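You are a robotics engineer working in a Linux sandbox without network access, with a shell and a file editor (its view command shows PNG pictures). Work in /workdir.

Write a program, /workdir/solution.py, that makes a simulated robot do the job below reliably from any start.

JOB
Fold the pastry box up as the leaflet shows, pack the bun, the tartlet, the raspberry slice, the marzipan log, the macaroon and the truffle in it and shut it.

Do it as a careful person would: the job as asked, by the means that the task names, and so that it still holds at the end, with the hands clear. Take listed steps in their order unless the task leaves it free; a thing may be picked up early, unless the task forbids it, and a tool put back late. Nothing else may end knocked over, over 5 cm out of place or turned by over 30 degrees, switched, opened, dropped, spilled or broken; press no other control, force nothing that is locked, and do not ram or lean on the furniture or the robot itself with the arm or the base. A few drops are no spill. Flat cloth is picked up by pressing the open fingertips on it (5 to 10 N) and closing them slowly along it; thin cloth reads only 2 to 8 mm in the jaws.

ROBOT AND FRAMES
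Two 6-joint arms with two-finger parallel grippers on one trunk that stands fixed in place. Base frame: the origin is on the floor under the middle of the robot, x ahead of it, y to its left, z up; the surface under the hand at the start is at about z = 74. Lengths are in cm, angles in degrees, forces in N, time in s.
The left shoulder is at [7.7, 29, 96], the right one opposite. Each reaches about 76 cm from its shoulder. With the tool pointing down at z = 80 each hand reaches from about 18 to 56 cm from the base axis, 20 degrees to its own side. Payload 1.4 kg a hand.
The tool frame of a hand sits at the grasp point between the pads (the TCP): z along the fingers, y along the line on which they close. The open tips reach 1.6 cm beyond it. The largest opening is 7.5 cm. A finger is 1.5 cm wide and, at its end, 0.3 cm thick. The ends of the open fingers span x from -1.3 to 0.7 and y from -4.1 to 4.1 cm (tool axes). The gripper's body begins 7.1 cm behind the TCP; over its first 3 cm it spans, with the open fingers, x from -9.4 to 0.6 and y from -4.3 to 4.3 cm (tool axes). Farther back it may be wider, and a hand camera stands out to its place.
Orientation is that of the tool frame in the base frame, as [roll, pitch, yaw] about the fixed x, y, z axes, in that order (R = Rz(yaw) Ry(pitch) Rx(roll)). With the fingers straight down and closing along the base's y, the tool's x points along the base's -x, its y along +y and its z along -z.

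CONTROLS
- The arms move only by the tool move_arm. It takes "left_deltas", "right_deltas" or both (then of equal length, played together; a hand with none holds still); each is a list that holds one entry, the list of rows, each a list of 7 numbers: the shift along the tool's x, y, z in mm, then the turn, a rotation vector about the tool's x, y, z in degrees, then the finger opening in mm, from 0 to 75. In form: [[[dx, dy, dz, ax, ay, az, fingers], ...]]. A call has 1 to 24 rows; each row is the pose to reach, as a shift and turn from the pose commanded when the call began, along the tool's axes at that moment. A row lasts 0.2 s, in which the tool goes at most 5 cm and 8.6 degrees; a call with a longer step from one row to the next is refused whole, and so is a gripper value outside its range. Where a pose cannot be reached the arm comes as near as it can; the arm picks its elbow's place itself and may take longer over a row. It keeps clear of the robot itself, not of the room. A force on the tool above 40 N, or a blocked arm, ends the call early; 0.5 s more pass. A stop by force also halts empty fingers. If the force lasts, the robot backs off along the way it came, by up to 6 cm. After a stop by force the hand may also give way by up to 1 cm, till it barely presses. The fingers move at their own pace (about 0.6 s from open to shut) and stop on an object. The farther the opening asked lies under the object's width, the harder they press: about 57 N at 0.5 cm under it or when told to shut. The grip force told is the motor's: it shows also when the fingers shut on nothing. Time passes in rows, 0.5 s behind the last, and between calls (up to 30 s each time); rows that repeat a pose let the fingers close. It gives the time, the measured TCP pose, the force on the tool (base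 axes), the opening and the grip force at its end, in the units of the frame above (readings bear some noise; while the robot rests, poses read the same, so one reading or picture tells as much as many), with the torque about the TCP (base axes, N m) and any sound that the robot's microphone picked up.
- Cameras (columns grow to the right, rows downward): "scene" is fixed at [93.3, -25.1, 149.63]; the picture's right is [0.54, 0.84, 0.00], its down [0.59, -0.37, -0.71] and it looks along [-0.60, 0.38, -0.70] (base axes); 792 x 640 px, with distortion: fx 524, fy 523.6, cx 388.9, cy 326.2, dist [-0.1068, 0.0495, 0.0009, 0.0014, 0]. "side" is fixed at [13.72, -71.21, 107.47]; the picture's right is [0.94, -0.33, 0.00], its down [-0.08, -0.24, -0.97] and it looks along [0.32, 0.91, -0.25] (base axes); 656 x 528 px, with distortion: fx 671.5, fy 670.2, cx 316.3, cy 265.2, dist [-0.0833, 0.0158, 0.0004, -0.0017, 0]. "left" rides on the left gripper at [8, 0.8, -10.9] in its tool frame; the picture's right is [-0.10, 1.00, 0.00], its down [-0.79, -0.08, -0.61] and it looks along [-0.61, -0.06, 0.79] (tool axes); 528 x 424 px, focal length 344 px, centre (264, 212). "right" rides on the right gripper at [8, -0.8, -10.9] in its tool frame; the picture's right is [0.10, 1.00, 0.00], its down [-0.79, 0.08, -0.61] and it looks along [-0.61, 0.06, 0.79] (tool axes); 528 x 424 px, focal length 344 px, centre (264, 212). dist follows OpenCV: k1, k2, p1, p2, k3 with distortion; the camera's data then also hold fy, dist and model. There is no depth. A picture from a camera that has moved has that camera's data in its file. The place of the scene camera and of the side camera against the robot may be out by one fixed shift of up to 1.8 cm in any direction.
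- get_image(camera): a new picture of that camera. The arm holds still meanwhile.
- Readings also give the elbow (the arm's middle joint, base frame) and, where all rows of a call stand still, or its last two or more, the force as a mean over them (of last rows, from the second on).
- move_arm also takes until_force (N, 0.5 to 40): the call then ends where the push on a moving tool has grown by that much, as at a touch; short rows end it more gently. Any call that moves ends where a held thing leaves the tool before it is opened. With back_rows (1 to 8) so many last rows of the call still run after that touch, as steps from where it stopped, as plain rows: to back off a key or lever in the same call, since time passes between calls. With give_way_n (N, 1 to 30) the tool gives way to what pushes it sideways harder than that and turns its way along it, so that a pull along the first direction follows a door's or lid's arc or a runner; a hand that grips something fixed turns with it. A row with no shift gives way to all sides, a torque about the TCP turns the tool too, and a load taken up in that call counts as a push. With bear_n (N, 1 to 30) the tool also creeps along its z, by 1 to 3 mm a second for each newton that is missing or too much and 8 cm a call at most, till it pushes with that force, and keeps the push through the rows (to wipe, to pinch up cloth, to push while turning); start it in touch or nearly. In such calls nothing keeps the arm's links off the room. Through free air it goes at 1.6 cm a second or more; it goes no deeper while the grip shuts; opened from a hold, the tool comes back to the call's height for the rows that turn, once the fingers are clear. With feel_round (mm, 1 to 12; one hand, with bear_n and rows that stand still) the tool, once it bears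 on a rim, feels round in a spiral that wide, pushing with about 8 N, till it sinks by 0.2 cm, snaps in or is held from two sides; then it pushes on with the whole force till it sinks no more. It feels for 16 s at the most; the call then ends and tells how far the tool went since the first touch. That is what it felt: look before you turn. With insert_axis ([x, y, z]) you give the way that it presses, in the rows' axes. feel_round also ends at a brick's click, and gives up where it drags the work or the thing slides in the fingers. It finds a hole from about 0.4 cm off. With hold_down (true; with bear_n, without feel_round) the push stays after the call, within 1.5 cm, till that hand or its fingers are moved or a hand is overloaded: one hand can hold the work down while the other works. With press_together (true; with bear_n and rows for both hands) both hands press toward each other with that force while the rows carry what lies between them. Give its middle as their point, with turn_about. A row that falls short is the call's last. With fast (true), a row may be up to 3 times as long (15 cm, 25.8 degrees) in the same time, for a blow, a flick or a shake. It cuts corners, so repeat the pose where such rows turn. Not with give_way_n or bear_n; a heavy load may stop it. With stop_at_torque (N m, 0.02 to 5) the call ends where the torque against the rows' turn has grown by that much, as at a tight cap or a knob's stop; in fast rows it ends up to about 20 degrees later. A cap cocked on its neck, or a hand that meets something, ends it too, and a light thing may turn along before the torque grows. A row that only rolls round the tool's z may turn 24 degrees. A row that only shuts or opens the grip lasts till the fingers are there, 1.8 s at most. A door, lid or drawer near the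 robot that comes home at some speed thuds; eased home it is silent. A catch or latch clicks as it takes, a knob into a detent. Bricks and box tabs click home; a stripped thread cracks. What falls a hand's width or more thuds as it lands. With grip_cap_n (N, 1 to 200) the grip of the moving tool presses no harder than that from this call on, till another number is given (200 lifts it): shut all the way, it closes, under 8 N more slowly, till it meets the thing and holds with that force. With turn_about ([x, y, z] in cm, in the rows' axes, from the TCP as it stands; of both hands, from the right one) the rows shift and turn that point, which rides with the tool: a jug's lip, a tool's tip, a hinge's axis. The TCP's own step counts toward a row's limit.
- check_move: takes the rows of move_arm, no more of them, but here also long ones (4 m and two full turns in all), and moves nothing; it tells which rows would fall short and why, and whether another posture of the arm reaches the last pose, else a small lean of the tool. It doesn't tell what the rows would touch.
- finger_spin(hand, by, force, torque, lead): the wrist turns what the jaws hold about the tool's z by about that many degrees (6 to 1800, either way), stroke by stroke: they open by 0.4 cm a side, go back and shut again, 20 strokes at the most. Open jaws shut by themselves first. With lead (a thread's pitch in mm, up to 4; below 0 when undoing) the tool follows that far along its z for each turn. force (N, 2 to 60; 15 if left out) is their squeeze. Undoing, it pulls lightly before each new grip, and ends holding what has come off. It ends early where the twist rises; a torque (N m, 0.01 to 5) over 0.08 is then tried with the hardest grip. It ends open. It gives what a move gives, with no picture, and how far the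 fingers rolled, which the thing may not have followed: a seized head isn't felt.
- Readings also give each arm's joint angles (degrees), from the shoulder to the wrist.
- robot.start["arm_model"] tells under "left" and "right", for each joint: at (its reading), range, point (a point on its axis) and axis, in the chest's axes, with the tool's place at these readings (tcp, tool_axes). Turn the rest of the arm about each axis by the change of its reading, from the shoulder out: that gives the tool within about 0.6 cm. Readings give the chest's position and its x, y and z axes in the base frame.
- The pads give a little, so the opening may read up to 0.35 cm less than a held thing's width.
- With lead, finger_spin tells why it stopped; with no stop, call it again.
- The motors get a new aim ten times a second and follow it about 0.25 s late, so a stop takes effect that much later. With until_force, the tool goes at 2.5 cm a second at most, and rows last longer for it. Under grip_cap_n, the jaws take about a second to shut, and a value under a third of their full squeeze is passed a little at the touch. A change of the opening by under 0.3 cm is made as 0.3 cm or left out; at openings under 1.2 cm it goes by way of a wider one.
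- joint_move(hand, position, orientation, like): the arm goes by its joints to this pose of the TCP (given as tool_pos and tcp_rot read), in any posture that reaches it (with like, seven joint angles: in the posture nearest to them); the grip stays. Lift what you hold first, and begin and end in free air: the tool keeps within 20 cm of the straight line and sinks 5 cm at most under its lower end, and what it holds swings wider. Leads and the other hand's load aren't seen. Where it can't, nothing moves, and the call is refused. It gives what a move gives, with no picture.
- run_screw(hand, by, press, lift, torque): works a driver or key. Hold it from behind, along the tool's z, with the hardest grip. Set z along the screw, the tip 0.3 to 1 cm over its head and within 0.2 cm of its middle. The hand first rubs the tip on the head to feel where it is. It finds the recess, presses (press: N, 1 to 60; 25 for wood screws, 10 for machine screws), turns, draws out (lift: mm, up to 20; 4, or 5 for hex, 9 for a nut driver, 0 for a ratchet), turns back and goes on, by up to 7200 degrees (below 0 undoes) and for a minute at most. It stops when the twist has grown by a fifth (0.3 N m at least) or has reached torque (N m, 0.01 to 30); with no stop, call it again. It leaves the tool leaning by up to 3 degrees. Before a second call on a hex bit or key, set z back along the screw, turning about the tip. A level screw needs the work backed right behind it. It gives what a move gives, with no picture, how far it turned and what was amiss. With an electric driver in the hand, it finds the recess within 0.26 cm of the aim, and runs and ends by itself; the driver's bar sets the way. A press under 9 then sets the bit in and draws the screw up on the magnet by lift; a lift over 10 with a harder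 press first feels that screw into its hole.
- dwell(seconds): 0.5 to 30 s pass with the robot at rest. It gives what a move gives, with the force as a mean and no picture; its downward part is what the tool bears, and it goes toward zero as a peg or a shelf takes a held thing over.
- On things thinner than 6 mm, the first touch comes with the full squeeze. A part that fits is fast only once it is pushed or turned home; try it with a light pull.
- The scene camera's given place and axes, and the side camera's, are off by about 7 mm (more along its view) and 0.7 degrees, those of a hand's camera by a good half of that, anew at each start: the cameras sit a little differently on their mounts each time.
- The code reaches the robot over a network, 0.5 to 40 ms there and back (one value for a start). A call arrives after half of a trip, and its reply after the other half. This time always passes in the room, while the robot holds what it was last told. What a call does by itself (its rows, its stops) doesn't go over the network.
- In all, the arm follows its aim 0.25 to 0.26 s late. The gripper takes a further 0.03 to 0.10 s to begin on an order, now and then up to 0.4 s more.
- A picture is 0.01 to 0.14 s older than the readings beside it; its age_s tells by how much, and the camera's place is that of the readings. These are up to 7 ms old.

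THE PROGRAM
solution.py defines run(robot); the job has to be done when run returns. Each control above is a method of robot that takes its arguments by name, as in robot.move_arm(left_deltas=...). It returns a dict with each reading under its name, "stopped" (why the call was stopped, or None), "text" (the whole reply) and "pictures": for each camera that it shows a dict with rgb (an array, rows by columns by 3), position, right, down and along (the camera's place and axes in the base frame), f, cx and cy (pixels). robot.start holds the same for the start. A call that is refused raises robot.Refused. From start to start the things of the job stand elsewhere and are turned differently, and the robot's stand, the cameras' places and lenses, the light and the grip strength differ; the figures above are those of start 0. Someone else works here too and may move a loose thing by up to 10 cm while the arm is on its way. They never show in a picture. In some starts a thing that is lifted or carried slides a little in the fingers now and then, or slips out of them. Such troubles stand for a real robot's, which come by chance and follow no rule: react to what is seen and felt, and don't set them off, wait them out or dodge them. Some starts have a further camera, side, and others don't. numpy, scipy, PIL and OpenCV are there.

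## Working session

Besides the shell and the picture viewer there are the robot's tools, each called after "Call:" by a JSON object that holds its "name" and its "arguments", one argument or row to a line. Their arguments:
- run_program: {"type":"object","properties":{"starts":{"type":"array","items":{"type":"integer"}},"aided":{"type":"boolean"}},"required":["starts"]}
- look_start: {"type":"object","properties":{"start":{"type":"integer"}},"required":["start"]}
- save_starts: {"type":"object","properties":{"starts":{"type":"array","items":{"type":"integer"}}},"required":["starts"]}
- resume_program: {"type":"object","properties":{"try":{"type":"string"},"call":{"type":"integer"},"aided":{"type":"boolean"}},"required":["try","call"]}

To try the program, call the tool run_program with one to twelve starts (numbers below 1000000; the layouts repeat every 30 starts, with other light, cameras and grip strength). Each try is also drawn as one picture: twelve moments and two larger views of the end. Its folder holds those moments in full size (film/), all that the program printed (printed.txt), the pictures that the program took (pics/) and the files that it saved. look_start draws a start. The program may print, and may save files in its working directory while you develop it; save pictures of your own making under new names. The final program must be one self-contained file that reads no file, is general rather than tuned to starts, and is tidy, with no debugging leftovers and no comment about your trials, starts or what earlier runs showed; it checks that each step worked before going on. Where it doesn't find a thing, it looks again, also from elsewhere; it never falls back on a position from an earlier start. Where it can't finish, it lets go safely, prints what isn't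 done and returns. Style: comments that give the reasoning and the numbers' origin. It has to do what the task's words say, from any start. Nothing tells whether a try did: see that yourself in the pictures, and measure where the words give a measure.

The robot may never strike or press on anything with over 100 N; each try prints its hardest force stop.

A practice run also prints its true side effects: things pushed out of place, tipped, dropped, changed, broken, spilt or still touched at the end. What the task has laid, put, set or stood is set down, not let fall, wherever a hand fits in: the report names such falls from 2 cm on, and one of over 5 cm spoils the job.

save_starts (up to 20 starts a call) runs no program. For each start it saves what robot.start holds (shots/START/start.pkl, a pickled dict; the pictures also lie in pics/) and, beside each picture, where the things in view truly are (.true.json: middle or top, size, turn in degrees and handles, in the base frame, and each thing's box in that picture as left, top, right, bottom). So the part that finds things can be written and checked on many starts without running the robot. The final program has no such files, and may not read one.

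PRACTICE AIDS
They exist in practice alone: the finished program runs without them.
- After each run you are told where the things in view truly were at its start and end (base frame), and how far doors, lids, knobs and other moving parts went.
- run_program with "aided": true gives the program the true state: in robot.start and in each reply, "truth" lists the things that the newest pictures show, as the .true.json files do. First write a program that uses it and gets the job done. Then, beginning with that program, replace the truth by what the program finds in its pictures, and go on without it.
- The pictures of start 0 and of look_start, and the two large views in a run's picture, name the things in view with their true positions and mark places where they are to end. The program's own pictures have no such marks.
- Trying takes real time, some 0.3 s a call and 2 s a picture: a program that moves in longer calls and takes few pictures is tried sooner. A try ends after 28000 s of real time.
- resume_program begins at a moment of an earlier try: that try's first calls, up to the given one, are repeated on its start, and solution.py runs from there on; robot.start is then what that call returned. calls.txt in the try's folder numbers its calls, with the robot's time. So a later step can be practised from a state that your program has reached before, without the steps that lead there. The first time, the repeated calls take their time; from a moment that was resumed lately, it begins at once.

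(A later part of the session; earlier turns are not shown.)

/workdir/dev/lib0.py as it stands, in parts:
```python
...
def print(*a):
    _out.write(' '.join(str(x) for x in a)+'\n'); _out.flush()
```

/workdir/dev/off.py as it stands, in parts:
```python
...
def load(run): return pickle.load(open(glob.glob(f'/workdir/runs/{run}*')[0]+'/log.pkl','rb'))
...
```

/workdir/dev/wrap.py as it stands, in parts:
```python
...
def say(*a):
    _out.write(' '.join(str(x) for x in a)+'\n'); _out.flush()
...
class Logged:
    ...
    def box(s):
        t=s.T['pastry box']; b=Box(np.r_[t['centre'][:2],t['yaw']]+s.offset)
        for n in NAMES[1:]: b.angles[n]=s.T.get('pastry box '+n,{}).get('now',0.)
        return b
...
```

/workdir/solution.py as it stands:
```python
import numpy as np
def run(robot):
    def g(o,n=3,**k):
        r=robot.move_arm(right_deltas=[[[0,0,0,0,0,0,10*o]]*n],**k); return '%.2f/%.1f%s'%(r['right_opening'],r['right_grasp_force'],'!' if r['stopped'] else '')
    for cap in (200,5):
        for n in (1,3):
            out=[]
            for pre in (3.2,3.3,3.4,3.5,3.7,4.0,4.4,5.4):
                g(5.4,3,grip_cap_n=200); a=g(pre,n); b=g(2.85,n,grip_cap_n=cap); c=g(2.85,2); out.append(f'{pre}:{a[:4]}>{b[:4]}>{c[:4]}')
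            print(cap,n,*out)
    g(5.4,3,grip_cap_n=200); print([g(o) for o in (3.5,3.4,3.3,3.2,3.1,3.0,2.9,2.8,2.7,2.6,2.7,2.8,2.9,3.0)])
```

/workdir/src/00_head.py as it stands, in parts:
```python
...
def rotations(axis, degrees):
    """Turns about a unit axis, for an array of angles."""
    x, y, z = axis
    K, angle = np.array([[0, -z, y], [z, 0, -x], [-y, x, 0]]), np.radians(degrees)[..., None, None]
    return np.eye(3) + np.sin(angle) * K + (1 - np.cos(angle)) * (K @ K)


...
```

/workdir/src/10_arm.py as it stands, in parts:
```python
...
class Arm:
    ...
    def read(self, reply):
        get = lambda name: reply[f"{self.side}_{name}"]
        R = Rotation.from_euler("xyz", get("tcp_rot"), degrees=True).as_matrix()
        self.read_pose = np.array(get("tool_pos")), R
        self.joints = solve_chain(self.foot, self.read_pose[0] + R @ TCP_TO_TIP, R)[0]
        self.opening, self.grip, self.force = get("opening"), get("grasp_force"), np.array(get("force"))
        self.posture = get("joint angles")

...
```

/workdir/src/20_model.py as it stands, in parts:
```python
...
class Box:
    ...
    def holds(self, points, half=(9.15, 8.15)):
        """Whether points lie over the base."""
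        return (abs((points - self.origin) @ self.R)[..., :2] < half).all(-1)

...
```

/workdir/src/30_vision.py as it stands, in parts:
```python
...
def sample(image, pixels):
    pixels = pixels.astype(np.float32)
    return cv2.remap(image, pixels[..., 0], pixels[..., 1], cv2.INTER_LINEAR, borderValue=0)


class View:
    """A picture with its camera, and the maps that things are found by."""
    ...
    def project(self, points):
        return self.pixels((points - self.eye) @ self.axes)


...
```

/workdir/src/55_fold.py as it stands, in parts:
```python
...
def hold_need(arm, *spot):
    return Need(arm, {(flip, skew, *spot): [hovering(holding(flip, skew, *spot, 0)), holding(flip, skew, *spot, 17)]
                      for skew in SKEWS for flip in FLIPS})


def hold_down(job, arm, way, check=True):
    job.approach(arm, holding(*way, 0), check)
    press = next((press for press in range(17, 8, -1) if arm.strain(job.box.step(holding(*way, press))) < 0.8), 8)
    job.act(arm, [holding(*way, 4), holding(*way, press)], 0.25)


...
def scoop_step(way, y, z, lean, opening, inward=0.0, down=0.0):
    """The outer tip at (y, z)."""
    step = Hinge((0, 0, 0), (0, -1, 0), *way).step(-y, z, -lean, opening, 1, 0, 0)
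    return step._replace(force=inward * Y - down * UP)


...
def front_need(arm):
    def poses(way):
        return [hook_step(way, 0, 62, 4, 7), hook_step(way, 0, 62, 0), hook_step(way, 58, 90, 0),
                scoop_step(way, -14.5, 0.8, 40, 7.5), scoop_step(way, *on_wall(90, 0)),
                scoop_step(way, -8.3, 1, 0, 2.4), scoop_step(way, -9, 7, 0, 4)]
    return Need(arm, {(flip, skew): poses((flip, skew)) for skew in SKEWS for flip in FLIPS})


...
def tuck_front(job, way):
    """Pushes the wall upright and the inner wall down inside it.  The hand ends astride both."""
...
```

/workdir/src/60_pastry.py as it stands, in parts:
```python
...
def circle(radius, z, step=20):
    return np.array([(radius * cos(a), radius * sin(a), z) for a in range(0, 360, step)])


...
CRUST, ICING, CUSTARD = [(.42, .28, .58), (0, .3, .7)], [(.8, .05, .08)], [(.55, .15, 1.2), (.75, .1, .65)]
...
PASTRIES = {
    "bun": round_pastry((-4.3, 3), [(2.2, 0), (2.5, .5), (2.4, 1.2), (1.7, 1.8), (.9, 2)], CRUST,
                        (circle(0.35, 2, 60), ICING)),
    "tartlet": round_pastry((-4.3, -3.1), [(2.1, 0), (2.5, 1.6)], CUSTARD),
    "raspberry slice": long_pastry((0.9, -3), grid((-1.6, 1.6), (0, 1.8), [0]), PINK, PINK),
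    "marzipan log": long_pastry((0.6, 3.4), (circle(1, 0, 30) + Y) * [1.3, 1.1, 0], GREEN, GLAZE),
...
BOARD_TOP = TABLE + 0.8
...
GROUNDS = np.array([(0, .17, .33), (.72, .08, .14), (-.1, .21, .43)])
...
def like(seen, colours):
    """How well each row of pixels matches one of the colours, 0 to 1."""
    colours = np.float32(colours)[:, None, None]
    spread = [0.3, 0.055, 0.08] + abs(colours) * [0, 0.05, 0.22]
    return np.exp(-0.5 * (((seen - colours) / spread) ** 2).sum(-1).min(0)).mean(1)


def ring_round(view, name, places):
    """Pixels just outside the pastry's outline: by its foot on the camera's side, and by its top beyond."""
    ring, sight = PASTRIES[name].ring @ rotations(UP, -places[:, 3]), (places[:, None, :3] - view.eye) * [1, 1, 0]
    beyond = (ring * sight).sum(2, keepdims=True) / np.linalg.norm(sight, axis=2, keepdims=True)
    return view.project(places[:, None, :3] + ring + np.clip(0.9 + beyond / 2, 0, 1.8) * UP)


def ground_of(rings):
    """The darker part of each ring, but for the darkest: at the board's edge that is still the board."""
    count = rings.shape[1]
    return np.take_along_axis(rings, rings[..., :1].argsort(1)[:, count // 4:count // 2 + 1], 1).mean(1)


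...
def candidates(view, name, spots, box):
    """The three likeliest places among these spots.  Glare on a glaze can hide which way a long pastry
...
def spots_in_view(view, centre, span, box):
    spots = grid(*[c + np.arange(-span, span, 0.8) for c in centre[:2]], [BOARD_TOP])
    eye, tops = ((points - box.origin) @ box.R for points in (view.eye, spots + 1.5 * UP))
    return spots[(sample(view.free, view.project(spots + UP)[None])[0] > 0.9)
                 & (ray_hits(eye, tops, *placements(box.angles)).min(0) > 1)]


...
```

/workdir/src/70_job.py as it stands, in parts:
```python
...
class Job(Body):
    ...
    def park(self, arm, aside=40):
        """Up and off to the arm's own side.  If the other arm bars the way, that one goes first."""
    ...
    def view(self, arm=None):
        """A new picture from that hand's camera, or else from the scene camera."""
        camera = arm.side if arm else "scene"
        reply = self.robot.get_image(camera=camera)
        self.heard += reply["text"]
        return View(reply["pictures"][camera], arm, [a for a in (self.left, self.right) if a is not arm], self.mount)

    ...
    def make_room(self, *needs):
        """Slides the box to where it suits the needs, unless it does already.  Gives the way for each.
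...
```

Call:
{"name": "resume_program", "arguments": {
  "try": "116_start4035",
  "call": 338,
  "aided": true
}}

```text
start 4035: the program ran to its end; ended at 900 s after 32 calls; force stops 1, the hardest at 40 N; side effects: none; picture: runs/124_start4035/film.png
truly, at the start (base frame, cm): pastry box middle [45.1, 24.0, 74.1], turned -93.0 degrees; bun middle [65.6, -10.1, 75.8], turned -114.0 degrees; pastry box inside top [45.3, 24.0, 74.3], turned -93.0 degrees; tartlet middle [61.8, -18.9, 75.6], turned -114.0 degrees; raspberry slice middle [57.9, -6.7, 75.7], turned -114.0 degrees; marzipan log middle [54.0, -15.5, 75.9], turned -114.0 degrees; macaroon middle [50.1, -3.3, 75.9], turned -114.0 degrees; truffle middle [46.2, -12.1, 75.9], turned -114.0 degrees; pastry box right front ear middle [33.8, 12.9, 74.1], turned to -0.0 degrees (shut 90.0, open 0.0); pastry box right side middle [44.6, 12.4, 74.1], turned to 0.0 degrees (shut 90.0, open 0.0); pastry box wall top middle [31.8, 24.6, 74.1], turned to -0.0 degrees (shut 90.0, open 0.0); pastry box front wall middle [34.6, 24.5, 74.1], turned to -0.0 degrees (shut 90.0, open 0.0); pastry box inner wall middle [29.1, 24.7, 74.1], turned to 0.0 degrees (shut 90.0, open 0.0); pastry box right back ear middle [55.1, 11.9, 74.1], turned to 0.0 degrees (shut 90.0, open 0.0); pastry box left front ear middle [35.0, 36.0, 74.1], turned to -0.0 degrees (shut 90.0, open 0.0); pastry box back wall middle [55.7, 23.5, 74.1], turned to -0.0 degrees (shut 90.0, open 0.0)
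truly, at the end (base frame, cm): pastry box middle [37.7, 22.6, 74.1], turned 2.0 degrees; bun middle [65.6, -10.1, 75.8], turned -114.0 degrees; pastry box inside top [37.7, 22.7, 74.3], turned 2.0 degrees; tartlet middle [61.8, -18.9, 75.6], turned -114.0 degrees; raspberry slice middle [57.9, -6.7, 75.7], turned -114.0 degrees; marzipan log middle [54.0, -15.5, 75.9], turned -114.0 degrees; macaroon middle [50.1, -3.3, 75.9], turned -114.0 degrees; truffle middle [46.2, -12.1, 75.9], turned -114.0 degrees; pastry box right side middle [46.9, 22.8, 76.6], turned to 88.7 degrees (shut 90.0, open 0.0); pastry box right back ear middle [44.0, 30.5, 76.6], turned to 90.3 degrees (shut 90.0, open 0.0); pastry box wall top middle [37.9, 14.7, 79.0], turned to 80.6 degrees (shut 90.0, open 0.0); pastry box right front ear middle [44.2, 14.9, 76.6], turned to 89.6 degrees (shut 90.0, open 0.0); pastry box inner wall middle [37.9, 15.1, 76.7], turned to 98.5 degrees (shut 90.0, open 0.0); pastry box front wall middle [37.9, 14.4, 76.6], turned to 89.5 degrees (shut 90.0, open 0.0); pastry box left back ear middle [31.0, 30.2, 76.6], turned to 89.7 degrees (shut 90.0, open 0.0); pastry box back wall middle [37.4, 33.1, 74.2], turned to 0.1 degrees (shut 90.0, open 0.0)
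truly, parts that move: pastry box right front ear turns from 90 (shut) to 0 (open) degrees: -0 at the start, -6.1 to 149.2 on the way, 89.6 at the end; pastry box right side turns from 90 (shut) to 0 (open) degrees: 0 at the start, 0 to 138.7 on the way, 88.7 at the end; pastry box wall top turns from 90 (shut) to 0 (open) degrees: -0 at the start, -0.2 to 107.8 on the way, 80.6 at the end; pastry box front wall turns from 90 (shut) to 0 (open) degrees: -0 at the start, -1.8 to 90.5 on the way, 89.5 at the end; pastry box inner wall turns from 90 (shut) to 0 (open) degrees: 0 at the start, -3.3 to 109.7 on the way, 98.5 at the end; pastry box right back ear turns from 90 (shut) to 0 (open) degrees: 0 at the start, -6.3 to 152.9 on the way, 90.3 at the end; pastry box left front ear turns from 90 (shut) to 0 (open) degrees: -0 at the start, -6.2 to 148.8 on the way, 89.6 at the end; pastry box back wall turns from 90 (shut) to 0 (open) degrees: -0 at the start, -0.8 to 6.4 on the way, 0.1 at the end
```

```bash
cd /workdir && cut -c1-170 runs/124_start4035/out.txt | tail -48; cat /tmp/t81.log; ls /tmp/pq | wc -l; python dev/build2.py x30 116_start4035:366
```

```text
>> 338 hold_down left (-1, 0, 2, 28)
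339 l -2.2,1.9,7.74 z0,-28 o0.00 g44 f0,-0,1 F=46 T=57 rS=82 rFE=88 rBE=90 lS=82 lFE=88 lBE=90 @37.8,22.4,1.4 t0
341 l -2.2,2.0,2.21 z0,-28 o0.00 g44 f-1,-0,1
342 l -2.4,1.9,1.96 z-0,-28 o0.00 g43 f-1,-0,0
343 l -2.3,2.3,0.11 z0,-27 o0.00 g43 f1,1,22
>> 343 lock_front (-1, 30)
344 r -0.0,-11.6,10.25 z30,39 o7.50 g0 f1,2,3
346 r -0.1,-11.6,7.61 z30,39 o7.50 g0 f-1,-1,2
347 r -0.2,-9.7,4.56 z30,39 o7.50 g0 f-4,-5,4
348 r -0.1,-6.3,6.36 z30,48 o7.50 g0 f4,-2,-1 F=90 rFE=98 lFE=97
349 r -0.1,-6.7,5.61 z30,48 o6.42 g0 f-0,-4,2
350 r -0.6,-6.2,3.35 z29,28 o5.16 g1 f1,-0,2 T=88.8 I=6 lS=90
351 r -0.9,-6.3,2.52 z28,20 o4.81 g1 f3,2,3 T=98.4 I=15 rFE=95 lS=92 lFE=95
352 r -1.1,-6.6,3.09 z28,37 o5.24 g1 f2,2,0 F=85 T=91.8 I=8 rFE=89 lS=89 lFE=89
353 r -1.2,-6.4,2.97 z27,29 o4.94 g0 f-2,-3,3 F=88 T=94.1 I=10 rFE=91 lFE=91
354 r -1.3,-6.2,2.29 z27,18 o4.50 g2 f-2,-6,7 F=90 T=97.9 I=21 lS=90
355 r -1.5,-6.3,0.52 z27,4 o3.83 g3 f-3,-8,6 I=44
356 r -1.5,-6.5,0.23 z26,2 o3.48 g20 f-2,-8,6 I=48 rFE=90 lFE=90
357 r -1.4,-6.9,0.28 z26,1 o2.66 g15 f2,1,8 T=97.1 I=60
358 r -1.2,-7.9,0.59 z27,0 o0.85 g45 f4,7,-3 T=70.5 I=109.7 lS=88 @37.8,22.4,2.4 t0
359 r -1.2,-7.9,0.59 z28,0 o0.92 g10 f1,3,-4
360 r -1.2,-8.0,0.44 z28,-0 o0.92 g10 f-1,-1,2 T=76.7 I=103.6
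361 r -1.2,-8.0,0.43 z28,-0 o0.92 g10 f-1,-2,3
   NOTE 362 heard: click, click
362 r -0.4,-7.9,6.87 z30,30 o0.00 g43 f2,2,-1 T=80.5 I=98.5
363 r -0.5,-7.8,6.90 z30,30 o0.00 g43 f5,5,-1
364 r -16.1,-67.2,21.57 z-0,0 o0.00 g42 f2,-0,-1
365 l -2.7,1.8,7.21 z-1,-28 o0.00 g44 f-0,1,-1
366 l -5.1,-16.2,16.93 z7,11 o0.00 g44 f-1,2,-0 rS=89
368 l -2.5,-2.9,17.84 z-5,-0 o0.00 g44 f-3,-0,-1
369 l 4.6,2.0,17.11 z-7,-12 o0.00 g44 f-2,0,-0
>> 370 look @37.6,22.2,1 err -0.1,-0.2,-1.2 F=91/90 T=74/81 I=99/98 s0.91
== MARK front 370
END 370 None
264
resume 116_start4035 366 365 ['get_image']
```

Call:
{"name": "resume_program", "arguments": {
  "try": "116_start4035",
  "call": 366,
  "aided": true
}}

```text
start 4035: the program ran to its end; ended at 1678 s after 332 calls; force stops 0; side effects: none; picture: runs/125_start4035/film.png
truly, at the start (base frame, cm): pastry box middle [45.1, 24.0, 74.1], turned -93.0 degrees; bun middle [65.6, -10.1, 75.8], turned -114.0 degrees; pastry box inside top [45.3, 24.0, 74.3], turned -93.0 degrees; tartlet middle [61.8, -18.9, 75.6], turned -114.0 degrees; raspberry slice middle [57.9, -6.7, 75.7], turned -114.0 degrees; marzipan log middle [54.0, -15.5, 75.9], turned -114.0 degrees; macaroon middle [50.1, -3.3, 75.9], turned -114.0 degrees; truffle middle [46.2, -12.1, 75.9], turned -114.0 degrees; pastry box right front ear middle [33.8, 12.9, 74.1], turned to -0.0 degrees (shut 90.0, open 0.0); pastry box right side middle [44.6, 12.4, 74.1], turned to 0.0 degrees (shut 90.0, open 0.0); pastry box wall top middle [31.8, 24.6, 74.1], turned to -0.0 degrees (shut 90.0, open 0.0); pastry box front wall middle [34.6, 24.5, 74.1], turned to -0.0 degrees (shut 90.0, open 0.0); pastry box inner wall middle [29.1, 24.7, 74.1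], turned to 0.0 degrees (shut 90.0, open 0.0); pastry box right back ear middle [55.1, 11.9, 74.1], turned to 0.0 degrees (shut 90.0, open 0.0); pastry box left front ear middle [35.0, 36.0, 74.1], turned to -0.0 degrees (shut 90.0, open 0.0); pastry box back wall middle [55.7, 23.5, 74.1], turned to -0.0 degrees (shut 90.0, open 0.0)
truly, at the end (base frame, cm): pastry box middle [37.7, 22.5, 74.1], turned 2.0 degrees; bun middle [65.6, -10.1, 75.8], turned -114.0 degrees; pastry box inside top [37.7, 22.6, 74.3], turned 2.0 degrees; tartlet middle [61.8, -18.9, 75.6], turned -114.0 degrees; raspberry slice middle [57.9, -6.7, 75.7], turned -114.0 degrees; marzipan log middle [54.0, -15.5, 75.9], turned -114.0 degrees; macaroon middle [50.1, -3.3, 75.9], turned -114.0 degrees; truffle middle [46.2, -12.1, 75.9], turned -114.0 degrees; pastry box inner wall middle [38.1, 13.1, 79.7], turned to 81.9 degrees (shut 90.0, open 0.0); pastry box wall top middle [38.2, 11.2, 78.3], turned to 16.1 degrees (shut 90.0, open 0.0); pastry box left front ear middle [31.5, 14.2, 76.9], turned to 87.5 degrees (shut 90.0, open 0.0); pastry box front wall middle [38.1, 12.8, 76.1], turned to 51.9 degrees (shut 90.0, open 0.0); pastry box right front ear middle [44.6, 14.8, 76.9], turned to 87.5 degrees (shut 90.0, open 0.0); pastry box left side middle [28.3, 22.1, 76.5], turned to 82.3 degrees (shut 90.0, open 0.0); pastry box right side middle [47.2, 22.8, 76.5], turned to 82.3 degrees (shut 90.0, open 0.0); pastry box left back ear middle [30.6, 30.0, 76.9], turned to 89.2 degrees (shut 90.0, open 0.0)
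truly, parts that move: pastry box right front ear turns from 90 (shut) to 0 (open) degrees: -0 at the start, -0 to 100.1 on the way, 87.5 at the end; pastry box right side turns from 90 (shut) to 0 (open) degrees: 0 at the start, 0 to 84.4 on the way, 82.3 at the end; pastry box wall top turns from 90 (shut) to 0 (open) degrees: -0 at the start, -4.7 to 98.1 on the way, 16.1 at the end; pastry box front wall turns from 90 (shut) to 0 (open) degrees: -0 at the start, -0.1 to 91.2 on the way, 51.9 at the end; pastry box inner wall turns from 90 (shut) to 0 (open) degrees: 0 at the start, -0.2 to 137.9 on the way, 81.9 at the end; pastry box right back ear turns from 90 (shut) to 0 (open) degrees: 0 at the start, 0 to 90.4 on the way, 88.5 at the end; pastry box left front ear turns from 90 (shut) to 0 (open) degrees: -0 at the start, -0 to 100 on the way, 87.5 at the end; pastry box back wall turns from 90 (shut) to 0 (open) degrees: -0 at the start, -0 to 0.3 on the way, 0.1 at the end
```

```bash
cd /workdir && cut -c1-170 runs/125_start4035/out.txt | tail -70
```

```text
630 r -1.1,-8.2,5.26 z29,29 o0.51 g58 f3,3,-6 T=-5 I=137.9
631 r -0.2,-6.8,4.79 z31,-1 o5.98 g1 f2,6,9 F=38 T=33 I=89.0 rFE=82 lFE=82
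632 r -0.2,-7.4,3.60 z31,1 o0.00 g43 f-1,-0,2 F=41 T=26 I=82.6 rFE=88 lS=82 lFE=88
633 r -0.5,-6.6,7.05 z30,8 o6.01 g0 f6,10,-0 F=34 T=18 I=72.7
634 r -0.5,-6.8,11.47 z29,8 o6.01 g0 f-6,-9,-2 F=35
635 r -0.5,-6.6,11.70 z30,8 o6.01 g0 f-1,1,-1
636 r -16.0,-67.3,21.81 z0,-0 o0.00 g42 f1,-0,-0
637 l -2.7,2.1,7.22 z-1,-28 o0.00 g43 f1,-0,-1
638 l -3.0,2.1,11.83 z-1,-28 o0.00 g44 f-1,-0,-4
639 l -3.0,2.1,11.80 z-1,-28 o0.00 g44 f-1,-0,1
640 l 1.9,3.3,16.71 z-4,-13 o0.00 g44 f-0,-1,-1
642 l -5.7,-7.6,17.57 z-1,4 o0.00 g44 f-3,3,-2
643 l -5.2,-16.1,17.10 z7,12 o0.00 g44 f-0,2,-1
>> 644 look @37.7,22.1,2 err -0.1,-0.2,-0.2 F=31/35 T=65/18 I=26/73 s0.84
>> 644 hold_down left (-1, 0, 2, 28)
645 l -2.4,1.8,7.74 z-0,-28 o0.00 g44 f1,-0,1
647 l -2.2,1.9,2.28 z-0,-27 o0.00 g44 f0,-1,3
648 l -2.5,1.9,1.94 z-0,-28 o0.00 g44 f-0,-0,0
649 l -2.2,2.3,0.07 z0,-27 o0.00 g44 f1,2,22
>> 649 raise_front (-1, 30)
650 r 0.1,-12.0,10.21 z30,34 o7.46 g0 f-3,-2,3
652 r -0.1,-11.9,8.25 z30,34 o7.46 g0 f1,1,2
653 r 0.0,-12.0,8.05 z30,34 o7.46 g0 f1,0,1
654 r -0.1,-11.0,3.80 z30,34 o7.46 g0 f-4,-4,4
655 r 0.0,-9.2,4.15 z30,34 o7.46 g0 f-1,-3,1
656 r -0.0,-5.4,7.20 z30,35 o7.48 g1 f-3,-8,3 F=91 rFE=92 lFE=92
657 r -0.0,-5.4,7.22 z30,35 o7.48 g2 f-2,-7,2
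658 r -0.0,-11.3,8.49 z30,34 o7.46 g0 f2,2,-1 F=51 lFE=88
659 r -16.1,-66.8,21.61 z-0,0 o0.00 g44 f0,0,-1
660 l -2.5,1.8,7.21 z-0,-28 o0.00 g44 f-0,1,-1
661 l -0.5,3.3,16.81 z-1,-14 o0.00 g44 f1,1,-1 rFE=88
663 l -7.3,-9.5,17.29 z5,5 o0.00 g44 f-2,4,-1
664 l -7.2,-14.7,17.08 z10,9 o0.00 g43 f-0,2,-0
>> 665 look @37.8,22.2,2 err -0.0,-0.1,-0.1 F=46/51 T=64/18 I=25/73 s0.88
>> 665 hold_down left (-1, 0, 2, 28)
666 l -2.1,1.9,7.77 z0,-27 o0.00 g44 f-0,-0,2
668 l -2.1,2.1,2.17 z0,-28 o0.00 g44 f-1,-0,2
669 l -2.4,2.0,1.90 z-0,-28 o0.00 g44 f-2,-1,0
670 l -2.2,2.3,0.09 z0,-27 o0.00 g44 f2,2,21
>> 670 lock_front (-1, 30)
671 r 0.1,-11.5,10.47 z30,38 o7.47 g0 f0,-0,2
673 r -0.2,-11.4,7.60 z31,38 o7.47 g0 f1,-1,3
674 r -0.3,-9.7,4.50 z31,38 o7.47 g0 f-1,-2,2
675 r -0.1,-6.4,6.33 z31,47 o7.47 g0 f-0,-5,6 F=91 rFE=92 lFE=92
676 r -0.6,-5.9,4.57 z30,24 o4.94 g2 f-2,-9,-2 T=20 I=73.6
677 r -0.9,-6.5,2.54 z29,11 o4.42 g25 f-1,-4,5 F=78 T=-0 I=110.5 rFE=88 lS=84 lFE=88
>> Trouble in lock_front the fingertip has slipped past the inner wall's end
678 r -3.3,-7.7,9.22 z28,10 o7.50 g0 f0,-1,-0 F=52 T=16 I=81.9 lS=82
679 l -2.4,4.4,7.34 z-0,-27 o0.00 g44 f-1,-1,-2
680 r -15.9,-67.3,21.77 z0,-0 o0.00 g45 f2,-0,0
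681 l 2.1,3.3,16.78 z-4,-14 o0.00 g44 f1,1,0
683 l -5.4,-7.6,17.63 z-1,4 o0.00 g44 f-5,4,-1
684 l -5.1,-16.1,17.12 z7,12 o0.00 g43 f-1,3,1
>> 685 look @37.6,22.1,2 err -0.1,-0.1,-0.0 F=50/52 T=67/16 I=29/82 s0.91
>> 685 hold_down left (-1, 0, 2, 28)
686 l -2.5,1.8,7.65 z-0,-28 o0.00 g44 f-1,-1,1
688 l -2.4,1.9,2.18 z0,-28 o0.00 g44 f-1,-1,2
689 l -2.4,2.3,0.09 z0,-27 o0.00 g43 f-1,0,21
>> 689 lock_front (-1, 30)
690 r -0.0,-11.3,10.56 z30,38 o7.50 g0 f0,0,4
>> Trouble in approach the box seems to have been moved
>> Trouble in lock_front the box seems to have been moved
692 l -2.5,4.4,7.34 z-0,-27 o0.00 g43 f2,1,-2
693 r -16.2,-67.0,21.69 z-0,0 o0.00 g44 f1,0,-1
694 l 2.2,3.2,16.76 z-4,-13 o0.00 g44 f1,1,0
696 l -5.4,-7.6,17.65 z-0,4 o0.00 g44 f-3,3,-0
697 l -5.0,-16.1,17.07 z7,12 o0.00 g44 f1,-0,-1
>> 698 look @37.7,22.1,2 err -0.1,-0.1,-0.1 F=46/52 T=58/16 I=43/82 s0.84
!! GiveUp the front wall isn't locked
END 698 None
```

```bash
cd /workdir && cut -c1-170 runs/125_start4035/out.txt | grep -v "^[0-9]* l \|hold_down" | head -64
```

```text
>> 371 lock_front (-1, 30)
372 r -0.0,-11.4,10.28 z30,38 o7.50 g0 f-0,-0,2
374 r 0.1,-11.2,7.48 z30,38 o7.50 g0 f-4,-3,3
375 r 0.0,-9.4,4.49 z30,38 o7.50 g0 f-2,-3,3
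376 r 0.2,-6.3,6.13 z30,48 o7.50 g0 f0,-4,2 F=91 rFE=92 lFE=92
377 r -0.3,-5.9,4.69 z29,28 o5.03 g2 f-1,-7,-2
378 r -0.3,-6.2,3.33 z29,14 o4.23 g2 f-3,-6,7 T=31 I=85.1 rFE=93 lFE=93
   NOTE 379 stopped in row 5 (right hand): the held thing left the tool; the commanded pose is now the measured one
379 r -0.2,-6.5,2.81 z29,4 o3.61 g3 f2,1,1 F=88 T=35 I=99.4 rFE=89 lS=84 lFE=89
380 r -0.5,-6.5,2.11 z29,4 o3.60 g2 f-1,-5,7
381 r -1.2,-6.2,1.36 z28,23 o4.54 g3 f4,4,0 F=86 I=94.5 lS=86
382 r -1.5,-6.3,1.40 z27,15 o4.04 g0 f-4,-8,2 T=40 I=96.7 lS=87
383 r -1.7,-6.5,0.31 z26,2 o3.29 g4 f-2,-9,5 F=88 T=44 I=102.7
384 r -1.7,-6.5,0.29 z26,1 o3.25 g4 f-2,-8,8 F=89 rFE=90 lFE=90
385 r -1.6,-6.9,0.24 z26,0 o2.66 g15 f-1,-3,9 T=46 I=109.5
386 r -1.1,-8.0,0.55 z27,-0 o0.84 g45 f0,2,-0 F=91 T=58 I=121.2 lS=88
387 r -1.1,-8.0,0.55 z27,-0 o0.90 g9 f2,4,-0 T=60 I=119.7
388 r -1.2,-8.1,0.39 z27,-1 o0.92 g10 f-8,-10,4 T=61 I=118.4
389 r -1.1,-8.1,0.43 z27,-1 o0.92 g10 f-3,-3,3
390 r -0.8,-8.0,5.25 z28,29 o0.53 g58 f3,5,0 T=3 I=133.1 lS=86
391 r -0.8,-8.1,5.25 z28,30 o0.51 g58 f0,1,-1 T=2 I=134.9
392 r -0.2,-6.7,4.79 z31,-1 o5.98 g1 f-1,1,10 F=40 T=36 I=85.0 rFE=82 lFE=82
393 r 0.3,-6.8,5.19 z33,1 o0.00 g43 f0,4,9 F=50 T=37 I=86.8 rFE=100 lS=89 lFE=100
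394 r -0.4,-6.4,6.72 z30,8 o6.03 g0 f6,10,-1 F=41 T=30 I=79.8 rFE=84 lS=82 lFE=84
395 r -0.5,-6.7,11.53 z29,8 o6.03 g0 f-2,-5,-1
396 r -0.5,-6.4,12.17 z29,8 o6.03 g0 f-5,-9,-1
397 r -16.0,-67.2,21.85 z0,-0 o0.00 g44 f3,-1,2
>> 405 look @37.6,22.2,2 err -0.2,-0.1,-0.6 F=36/41 T=58/30 I=53/80 rFE=92/84 s0.85
>> 409 raise_front (-1, 30)
410 r -0.2,-11.5,10.21 z30,34 o7.47 g0 f-4,-4,3
412 r -0.3,-11.6,8.59 z30,34 o7.47 g0 f-0,1,3
413 r -0.4,-10.5,4.23 z30,34 o7.47 g0 f-2,-4,4
414 r -0.2,-8.6,4.54 z30,34 o7.47 g0 f-2,-4,1
415 r -0.3,-5.3,7.15 z30,35 o7.48 g2 f-7,-10,1 F=91 T=28 I=77.9 rFE=94 lFE=94
416 r -0.3,-5.2,7.18 z30,35 o7.48 g2 f-2,-8,3
417 r -0.3,-11.1,8.45 z30,34 o7.47 g0 f-1,-1,-2 F=52 lFE=87
418 r -16.0,-66.9,21.56 z-0,0 o0.00 g45 f0,1,-2
>> 424 look @37.6,22.2,2 err -0.1,-0.1,-0.6 F=48/52 T=62/28 I=46/78 s0.86
>> 429 lock_front (-1, 30)
430 r -0.1,-11.3,10.52 z30,38 o7.47 g0 f-1,-0,2
432 r -0.4,-11.5,7.66 z30,38 o7.47 g0 f-0,-2,2
433 r -0.5,-9.7,4.50 z30,38 o7.47 g0 f-4,-5,3
434 r -0.2,-6.3,6.36 z30,48 o7.48 g1 f0,-4,2 F=91 rFE=93 lS=82 lFE=93
435 r -0.9,-5.7,4.33 z29,18 o4.74 g3 f-1,-11,-3 rFE=94 lFE=94
436 r -0.8,-6.3,3.58 z29,8 o3.70 g2 f-4,-9,6 T=26 I=93.1 rFE=92 lS=83 lFE=92
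   NOTE 437 stopped in row 5 (right hand): the held thing left the tool; the commanded pose is now the measured one
437 r -0.6,-6.9,3.35 z30,0 o2.94 g7 f1,-0,1 F=90 T=30 I=105.7 rFE=91 lS=84 lFE=91
438 r -0.9,-6.6,2.67 z29,0 o2.98 g2 f-3,-6,7
439 r -1.2,-6.3,1.79 z29,19 o3.99 g2 f3,4,-4 F=88 T=36 I=101.3 rFE=89 lFE=89
440 r -1.4,-6.4,1.89 z28,10 o3.60 g2 f-5,-12,2 T=41 I=100.2
   NOTE 441 stopped in row 5 (right hand): the held thing left the tool; the commanded pose is now the measured one
441 r -1.3,-7.0,1.59 z28,0 o2.71 g1 f1,1,0 F=89 T=46 I=108.6 lS=86
442 r -1.4,-6.8,1.37 z28,1 o2.81 g4 f-2,-7,5
443 r -1.5,-7.0,0.30 z28,0 o2.48 g0 f-5,-10,6 T=48 I=110.4 rFE=90 lFE=90
   NOTE 444 stopped in row 3 (right hand): the held thing left the tool; the commanded pose is now the measured one
444 r -1.0,-7.4,0.62 z28,-0 o2.29 g1 f3,5,-1 F=89 T=51 lS=88
445 r -0.9,-8.0,0.84 z29,-1 o0.82 g58 f5,9,-0
446 r -0.9,-7.9,0.84 z29,-1 o0.89 g10 f0,0,0 T=59 I=120.5
447 r -1.0,-8.0,0.69 z29,-0 o0.90 g10 f-0,1,3 T=61 I=118.7
448 r -1.0,-8.0,0.71 z29,-0 o0.89 g10 f-0,0,0
449 r -0.6,-8.1,7.10 z30,30 o0.00 g42 f6,7,-3 F=52 T=30 I=79.7 rFE=87 lS=82 lFE=87
450 r -0.5,-8.2,7.08 z30,30 o0.00 g42 f-0,0,-1 F=51 rFE=88 lFE=88
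451 r -0.3,-7.7,4.38 z31,-3 o6.04 g2 f-0,1,7 F=34 T=36 I=84.2 rFE=79 lS=85 lFE=79
452 r -0.5,-11.9,3.99 z30,-8 o0.29 g58 f1,1,8 F=-0 T=24 I=87.9 rFE=85 lS=82 lFE=85
```

```bash
cd /workdir && cat > dev/x31.py <<'EOF'
def main(job):
    way_hold, way = job.make_room(hold_need(job.left, 2, 28), front_need(job.right))
    job.park(job.right); hold_down(job, job.left, way_hold); job.heard=''
    arm, at = job.right, lambda *a: scoop_step(way, *a)
    squeezing = lambda z, down: at(-8.3, z, 0, 1, 0, down)._replace(opening=0)
    tuck_front(job, way)
    job.act(arm, [at(-8.3, 1.8, 0, 2.3)] * 2 + [squeezing(1.8, 0)] * 6)
    job.act(arm, [squeezing(1.8, 0)] * 3, grip_cap_n=8)
    job.act(arm, [squeezing(1.2, 6)] + [squeezing(0.7, 12)] * 6 + [squeezing(1, 3)], 0.15, grip_cap_n=8)
    for cap,down in ((8,14),(8,18),(5,14),(12,22)):
        if 'click' in job.heard: break
        say('>> stroke',cap,down)
        job.act(arm, [at(-8.3, 1, 0, 1.5)] * 3 + [at(-8.3, 2.6, 0, 1.5)] * 3, 0.3)
        job.act(arm, [squeezing(2.6, 0)] * 6, grip_cap_n=cap)
        job.act(arm, [squeezing(1.6, down/2)] + [squeezing(0.7, down)] * 6 + [squeezing(1, 3)], 0.15, grip_cap_n=cap)
    job.act(arm, [at(-9, 1.9, 0, 2.4)] * 3 + [at(-9, 7, 0, 2.4), at(-7.6, 7, 36, 0)], 0.4, grip_cap_n=FREE_GRIP)
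EOF
python dev/build2.py x31 116_start4035:366; cat > dev/t82.py <<'EOF'
# pastry scores with and without a contrast option
exec(open('/workdir/dev/off.py').read())
src=open('/workdir/src/60_pastry.py').read()
KS=eval(sys.argv[1])
def likeness(view, name, places, box):
    points, colours = zip(*PASTRIES[name].patches)
    pixels = [ring_round(view, name, places)]
    pixels += [view.project(places[:, None, :3] + p @ rotations(UP, -places[:, 3])) for p in points]
    clear = sample(view.free, np.concatenate(pixels, 1)).mean(1) ** 2
    ring0, *skins0 = (sample(view.colours, uv) for uv in pixels)
    boxed, out = box.holds(places[:, :3]), []
    for k in KS:
      ring, skins = ring0/k, [s/k for s in skins0]; round_it, scores = ground_of(ring), []
      for ground, odds in zip(GROUNDS, (~boxed, 0.7 * ~boxed, boxed)):
        cast = ((round_it - ground) * [1, 0.4, 0.4])[:, None]
        gains = [like(skin - cast, colour) - (colour is not ICING) * like(ring - cast, colour[:1]) for skin, colour in zip(skins, colours)]
        fitting = np.exp(-0.5 * (((round_it - ground)[:, 1:] / [0.12, 0.25]) ** 2).sum(1))
        scores.append(odds * clear * fitting * np.minimum(0.6 * gains[0] + 0.4 * gains[-1], 2 * gains[0]))
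      out.append(scores)
    return np.max(out,0)
R=[]
for f in sorted(glob.glob('/tmp/pq/*.pkl')):
    tag,pic,eye,axes,free,place,angles,P=pickle.load(open(f,'rb'))
    v=View(pic,None,[]); v.eye,v.axes=eye,axes; v.free=np.float32(np.unpackbits(free)[:v.free.size].reshape(v.free.shape)); box=Box(place,angles)
    c=eye+axes[:,2]*(BOARD_TOP-eye[2])/axes[2,2] if tag[-1]=='r' else np.array([47,-7,0.]); span=20 if tag[-1]=='r' else 36
    spots=spots_in_view(v,c,span,box)
    if not len(spots): continue
    opts=[o for n in PASTRIES for o in candidates(v,n,spots,box)]
    for n,t in P.items():
        vis=np.linalg.norm(spots[:,:2]-t[:2],axis=1).min()<.7 and sample(v.free,v.project(t[:3]+circle(PASTRIES[n].width/2+.8,1.2))[None]).min()>.9
        s=max([o[0] for o in opts if o[1]==n and np.linalg.norm((o[2]-t)[:2])<3],default=0)
        false=max([o[0] for o in opts if o[1]==n and min(np.linalg.norm((o[2]-q)[:2]) for q in P.values())>3.5],default=0)
        other=max([o[0] for o in opts if o[1]!=n and np.linalg.norm((o[2]-t)[:2])<3.5],default=0)
        R.append((tag,n,vis,bool(box.holds(t[:3])),s,false,other))
pickle.dump(R,open(f'/tmp/r82_{sys.argv[2]}.pkl','wb')); print('done',len(R))
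EOF
(OMP_NUM_THREADS=1 nohup python dev/t82.py "(1,)" a > /tmp/a.log 2>&1 &) ; (OMP_NUM_THREADS=1 nohup python dev/t82.py "(1,1.25)" b > /tmp/b.log 2>&1 &); sleep 5; cat /tmp/a.log; ls /tmp/pq | wc -l
```

```text
resume 116_start4035 366 365 ['get_image']
264
```

Call:
{"name": "resume_program", "arguments": {
  "try": "116_start4035",
  "call": 366,
  "aided": true
}}

```text
start 4035: the program ran to its end; ended at 985 s after 40 calls; force stops 0; side effects: gift is still touched; gift inner is still touched; gift right back ear is still touched; picture: runs/126_start4035/film.png
truly, at the start (base frame, cm): pastry box middle [45.1, 24.0, 74.1], turned -93.0 degrees; bun middle [65.6, -10.1, 75.8], turned -114.0 degrees; pastry box inside top [45.3, 24.0, 74.3], turned -93.0 degrees; tartlet middle [61.8, -18.9, 75.6], turned -114.0 degrees; raspberry slice middle [57.9, -6.7, 75.7], turned -114.0 degrees; marzipan log middle [54.0, -15.5, 75.9], turned -114.0 degrees; macaroon middle [50.1, -3.3, 75.9], turned -114.0 degrees; truffle middle [46.2, -12.1, 75.9], turned -114.0 degrees; pastry box right front ear middle [33.8, 12.9, 74.1], turned to -0.0 degrees (shut 90.0, open 0.0); pastry box right side middle [44.6, 12.4, 74.1], turned to 0.0 degrees (shut 90.0, open 0.0); pastry box wall top middle [31.8, 24.6, 74.1], turned to -0.0 degrees (shut 90.0, open 0.0); pastry box front wall middle [34.6, 24.5, 74.1], turned to -0.0 degrees (shut 90.0, open 0.0); pastry box inner wall middle [29.1, 24.7, 74.1], turned to 0.0 degrees (shut 90.0, open 0.0); pastry box right back ear middle [55.1, 11.9, 74.1], turned to 0.0 degrees (shut 90.0, open 0.0); pastry box left front ear middle [35.0, 36.0, 74.1], turned to -0.0 degrees (shut 90.0, open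 0.0); pastry box back wall middle [55.7, 23.5, 74.1], turned to -0.0 degrees (shut 90.0, open 0.0)
truly, at the end (base frame, cm): pastry box middle [37.7, 22.5, 74.1], turned 2.0 degrees; bun middle [65.6, -10.1, 75.8], turned -114.0 degrees; pastry box inside top [37.7, 22.6, 74.3], turned 2.0 degrees; tartlet middle [61.8, -18.9, 75.6], turned -114.0 degrees; raspberry slice middle [57.9, -6.7, 75.7], turned -114.0 degrees; marzipan log middle [54.0, -15.5, 75.9], turned -114.0 degrees; macaroon middle [50.1, -3.3, 75.9], turned -114.0 degrees; truffle middle [46.2, -12.1, 75.9], turned -114.0 degrees; pastry box inner wall middle [38.0, 13.4, 79.6], turned to 71.3 degrees (shut 90.0, open 0.0); pastry box wall top middle [38.1, 11.3, 78.3], turned to 30.7 degrees (shut 90.0, open 0.0); pastry box front wall middle [38.0, 12.8, 76.1], turned to 52.2 degrees (shut 90.0, open 0.0); pastry box left back ear middle [30.6, 30.1, 76.9], turned to 89.6 degrees (shut 90.0, open 0.0); pastry box left front ear middle [31.4, 14.3, 76.9], turned to 88.3 degrees (shut 90.0, open 0.0); pastry box left side middle [28.2, 22.1, 76.5], turned to 82.3 degrees (shut 90.0, open 0.0); pastry box back wall middle [37.3, 33.0, 74.2], turned to 0.3 degrees (shut 90.0, open 0.0); pastry box right front ear middle [44.5, 14.8, 76.9], turned to 88.5 degrees (shut 90.0, open 0.0)
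truly, parts that move: pastry box right front ear turns from 90 (shut) to 0 (open) degrees: -0 at the start, -0 to 92.7 on the way, 88.5 at the end; pastry box right side turns from 90 (shut) to 0 (open) degrees: 0 at the start, 0 to 82.3 on the way, 82.3 at the end; pastry box wall top turns from 90 (shut) to 0 (open) degrees: -0 at the start, -0 to 64.4 on the way, 30.7 at the end; pastry box front wall turns from 90 (shut) to 0 (open) degrees: -0 at the start, -0 to 90.8 on the way, 52.2 at the end; pastry box inner wall turns from 90 (shut) to 0 (open) degrees: 0 at the start, 0 to 120.2 on the way, 71.3 at the end; pastry box right back ear turns from 90 (shut) to 0 (open) degrees: 0 at the start, 0 to 90.3 on the way, 90.3 at the end; pastry box left front ear turns from 90 (shut) to 0 (open) degrees: -0 at the start, -0 to 92.7 on the way, 88.3 at the end; pastry box back wall turns from 90 (shut) to 0 (open) degrees: -0 at the start, -0 to 0.3 on the way, 0.3 at the end
```

```bash
cd /workdir && cut -c1-170 runs/126_start4035/out.txt | grep -v "^[0-9]* l \|hold_down" | tail -30; cat /tmp/a.log /tmp/b.log
```

```text
382 r -1.4,-6.3,1.38 z27,15 o4.11 g1 f0,-2,2 T=39 I=97.1
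383 r -1.7,-6.6,0.28 z26,2 o3.24 g3 f-3,-9,5 F=88 T=45 I=102.1
384 r -1.7,-6.7,0.27 z26,1 o3.25 g4 f-1,-6,8
385 r -1.7,-6.9,0.21 z26,0 o2.62 g11 f-1,-4,10 F=90 T=47 I=109.1 rFE=90 lFE=90
386 r -1.1,-8.0,0.55 z27,-1 o0.89 g19 f2,4,-3 F=90 T=59 I=120.2 lS=88
387 r -1.1,-8.0,0.55 z27,-1 o0.89 g19 f2,4,-3
388 r -1.3,-8.0,0.41 z27,-1 o0.89 g19 f-0,1,1 T=61 I=118.9
389 r -1.3,-8.0,0.41 z27,-1 o0.89 g19 f-3,-5,3
>> stroke 8 14
390 r -1.2,-7.7,0.78 z28,-0 o1.51 g2 f1,2,-4 F=90 T=60 I=112.9
391 r -1.1,-8.0,1.18 z28,-1 o0.90 g10 f2,3,-4 T=63 I=116.9
392 r -1.2,-8.1,0.71 z28,-1 o0.90 g10 f-3,-2,10 T=64 I=115.6
393 r -1.1,-8.0,0.90 z28,-1 o0.90 g10 f4,9,3
>> stroke 8 18
394 r -1.0,-7.7,1.27 z28,-0 o1.53 g1 f-0,0,-3 T=62 I=110.3
395 r -1.0,-8.0,1.44 z28,-1 o0.85 g31 f1,2,-2 T=64 I=115.9
396 r -1.2,-8.2,0.98 z28,-1 o0.85 g31 f-2,-1,19
397 r -0.9,-8.0,1.28 z28,-1 o0.85 g31 f-4,-6,6
>> stroke 5 14
398 r -0.9,-7.7,1.46 z28,-0 o1.48 g2 f-0,-0,-4 T=62 I=110.6
399 r -0.9,-8.0,1.62 z29,-0 o0.85 g38 f1,1,-0 T=64 I=115.4
400 r -1.0,-8.0,1.32 z28,-1 o0.85 g38 f1,2,12
401 r -0.8,-8.1,1.44 z28,-1 o0.85 g38 f-4,-6,6
>> stroke 12 22
402 r -0.8,-7.7,1.93 z29,-0 o1.51 g2 f-4,-5,-2 T=61 I=109.6
403 r -0.7,-8.0,1.94 z29,-0 o0.85 g31 f-1,-1,-2 T=63 I=116.7
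404 r -1.1,-8.3,1.25 z28,-1 o0.85 g31 f-3,-3,25
405 r -0.8,-7.9,1.82 z29,-0 o0.85 g30 f-1,-1,4
406 r -0.3,-7.6,6.82 z30,30 o0.00 g44 f2,2,-2 F=52 T=31 I=71.3 rFE=88 lS=82 lFE=88
END 406 985.4
done 1584
```

```bash
cd /workdir && sleep 20; cat /tmp/b.log; cat > dev/t83.py <<'EOF'
import pickle,sys,numpy as np
for k in sys.argv[1:]:
    R=pickle.load(open(f'/tmp/r82_{k}.pkl','rb')); print('==',k)
    for cam in 'rs':
        for n in dict.fromkeys(r[1] for r in R):
            Q=[r for r in R if r[1]==n and r[0][-1]==cam]; s=np.array([r[4] for r in Q if r[2] and not r[3]]); f=np.array([r[5] for r in Q]); w=sum(r[6]>r[4] and r[6]>.19 for r in Q if r[2] and not r[3])
            i=np.array([r[4] for r in Q if r[2] and r[3]]+[0])
            print(cam,n[:5].ljust(5),'n',len(s),'low',np.sort(s)[:7].round(2),'med %.2f'%np.median(s),'inbox med %.2f'%np.median(i),'false',np.sort(f)[-4:].round(2),'outscored',w)
EOF
python dev/t83.py a b
```

```text
done 1584
== a
r bun   n 56 low [0.   0.24 0.24 0.26 0.27 0.28 0.36] med 0.48 inbox med 0.54 false [0.1 0.1 0.1 0.1] outscored 0
r tartl n 40 low [0.23 0.28 0.34 0.35 0.4  0.43 0.45] med 0.65 inbox med 0.55 false [0.03 0.03 0.03 0.05] outscored 0
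r raspb n 44 low [0.28 0.3  0.38 0.43 0.45 0.49 0.5 ] med 0.71 inbox med 0.55 false [0.06 0.06 0.07 0.11] outscored 1
r marzi n 49 low [0.24 0.26 0.29 0.31 0.35 0.35 0.36] med 0.47 inbox med 0.40 false [0 0 0 0] outscored 0
r macar n 53 low [0.24 0.34 0.35 0.37 0.39 0.39 0.4 ] med 0.50 inbox med 0.37 false [0.15 0.16 0.18 0.19] outscored 0
r truff n 51 low [0.26 0.28 0.28 0.29 0.29 0.3  0.32] med 0.47 inbox med 0.00 false [0.14 0.15 0.16 0.22] outscored 0
s bun   n 16 low [0.32 0.4  0.42 0.43 0.43 0.43 0.44] med 0.50 inbox med 0.00 false [0.1  0.11 0.11 0.13] outscored 0
s tartl n 15 low [0.51 0.57 0.58 0.58 0.59 0.59 0.63] med 0.68 inbox med 0.00 false [0.04 0.05 0.05 0.06] outscored 0
s raspb n 16 low [0.57 0.67 0.71 0.71 0.73 0.73 0.74] med 0.75 inbox med 0.00 false [0.01 0.01 0.01 0.01] outscored 0
s marzi n 13 low [0.22 0.27 0.29 0.3  0.3  0.32 0.36] med 0.36 inbox med 0.00 false [0 0 0 0] outscored 0
s macar n 13 low [0.28 0.31 0.39 0.39 0.41 0.43 0.49] med 0.49 inbox med 0.00 false [0.14 0.15 0.16 0.18] outscored 0
s truff n 13 low [0.52 0.53 0.6  0.62 0.69 0.71 0.72] med 0.72 inbox med 0.00 false [0.12 0.13 0.15 0.15] outscored 0
== b
r bun   n 56 low [0.24 0.34 0.47 0.47 0.48 0.48 0.5 ] med 0.67 inbox med 0.72 false [0.1 0.1 0.1 0.1] outscored 0
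r tartl n 40 low [0.28 0.35 0.36 0.4  0.43 0.45 0.48] med 0.71 inbox med 0.68 false [0.03 0.04 0.05 0.11] outscored 0
r raspb n 44 low [0.6  0.65 0.65 0.66 0.66 0.66 0.7 ] med 0.79 inbox med 0.66 false [0.07 0.11 0.14 0.19] outscored 0
r marzi n 49 low [0.28 0.31 0.31 0.35 0.36 0.4  0.43] med 0.54 inbox med 0.42 false [0 0 0 0] outscored 0
r macar n 53 low [0.37 0.37 0.39 0.42 0.42 0.42 0.44] med 0.58 inbox med 0.50 false [0.16 0.17 0.17 0.23] outscored 0
r truff n 51 low [0.29 0.31 0.33 0.35 0.36 0.37 0.4 ] med 0.61 inbox med 0.00 false [0.16 0.16 0.22 0.24] outscored 0
s bun   n 16 low [0.51 0.55 0.57 0.6  0.6  0.62 0.63] med 0.63 inbox med 0.00 false [0.1  0.11 0.11 0.13] outscored 0
s tartl n 15 low [0.52 0.57 0.58 0.62 0.63 0.63 0.68] med 0.70 inbox med 0.00 false [0.06 0.06 0.07 0.08] outscored 0
s raspb n 16 low [0.65 0.67 0.71 0.73 0.73 0.74 0.74] med 0.75 inbox med 0.00 false [0.01 0.01 0.01 0.03] outscored 0
s marzi n 13 low [0.22 0.29 0.3  0.3  0.3  0.32 0.36] med 0.36 inbox med 0.00 false [0 0 0 0] outscored 0
s macar n 13 low [0.28 0.31 0.39 0.39 0.43 0.44 0.5 ] med 0.50 inbox med 0.00 false [0.15 0.16 0.18 0.18] outscored 0
s truff n 13 low [0.52 0.6  0.62 0.65 0.69 0.72 0.72] med 0.72 inbox med 0.00 false [0.13 0.15 0.18 0.21] outscored 0
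```

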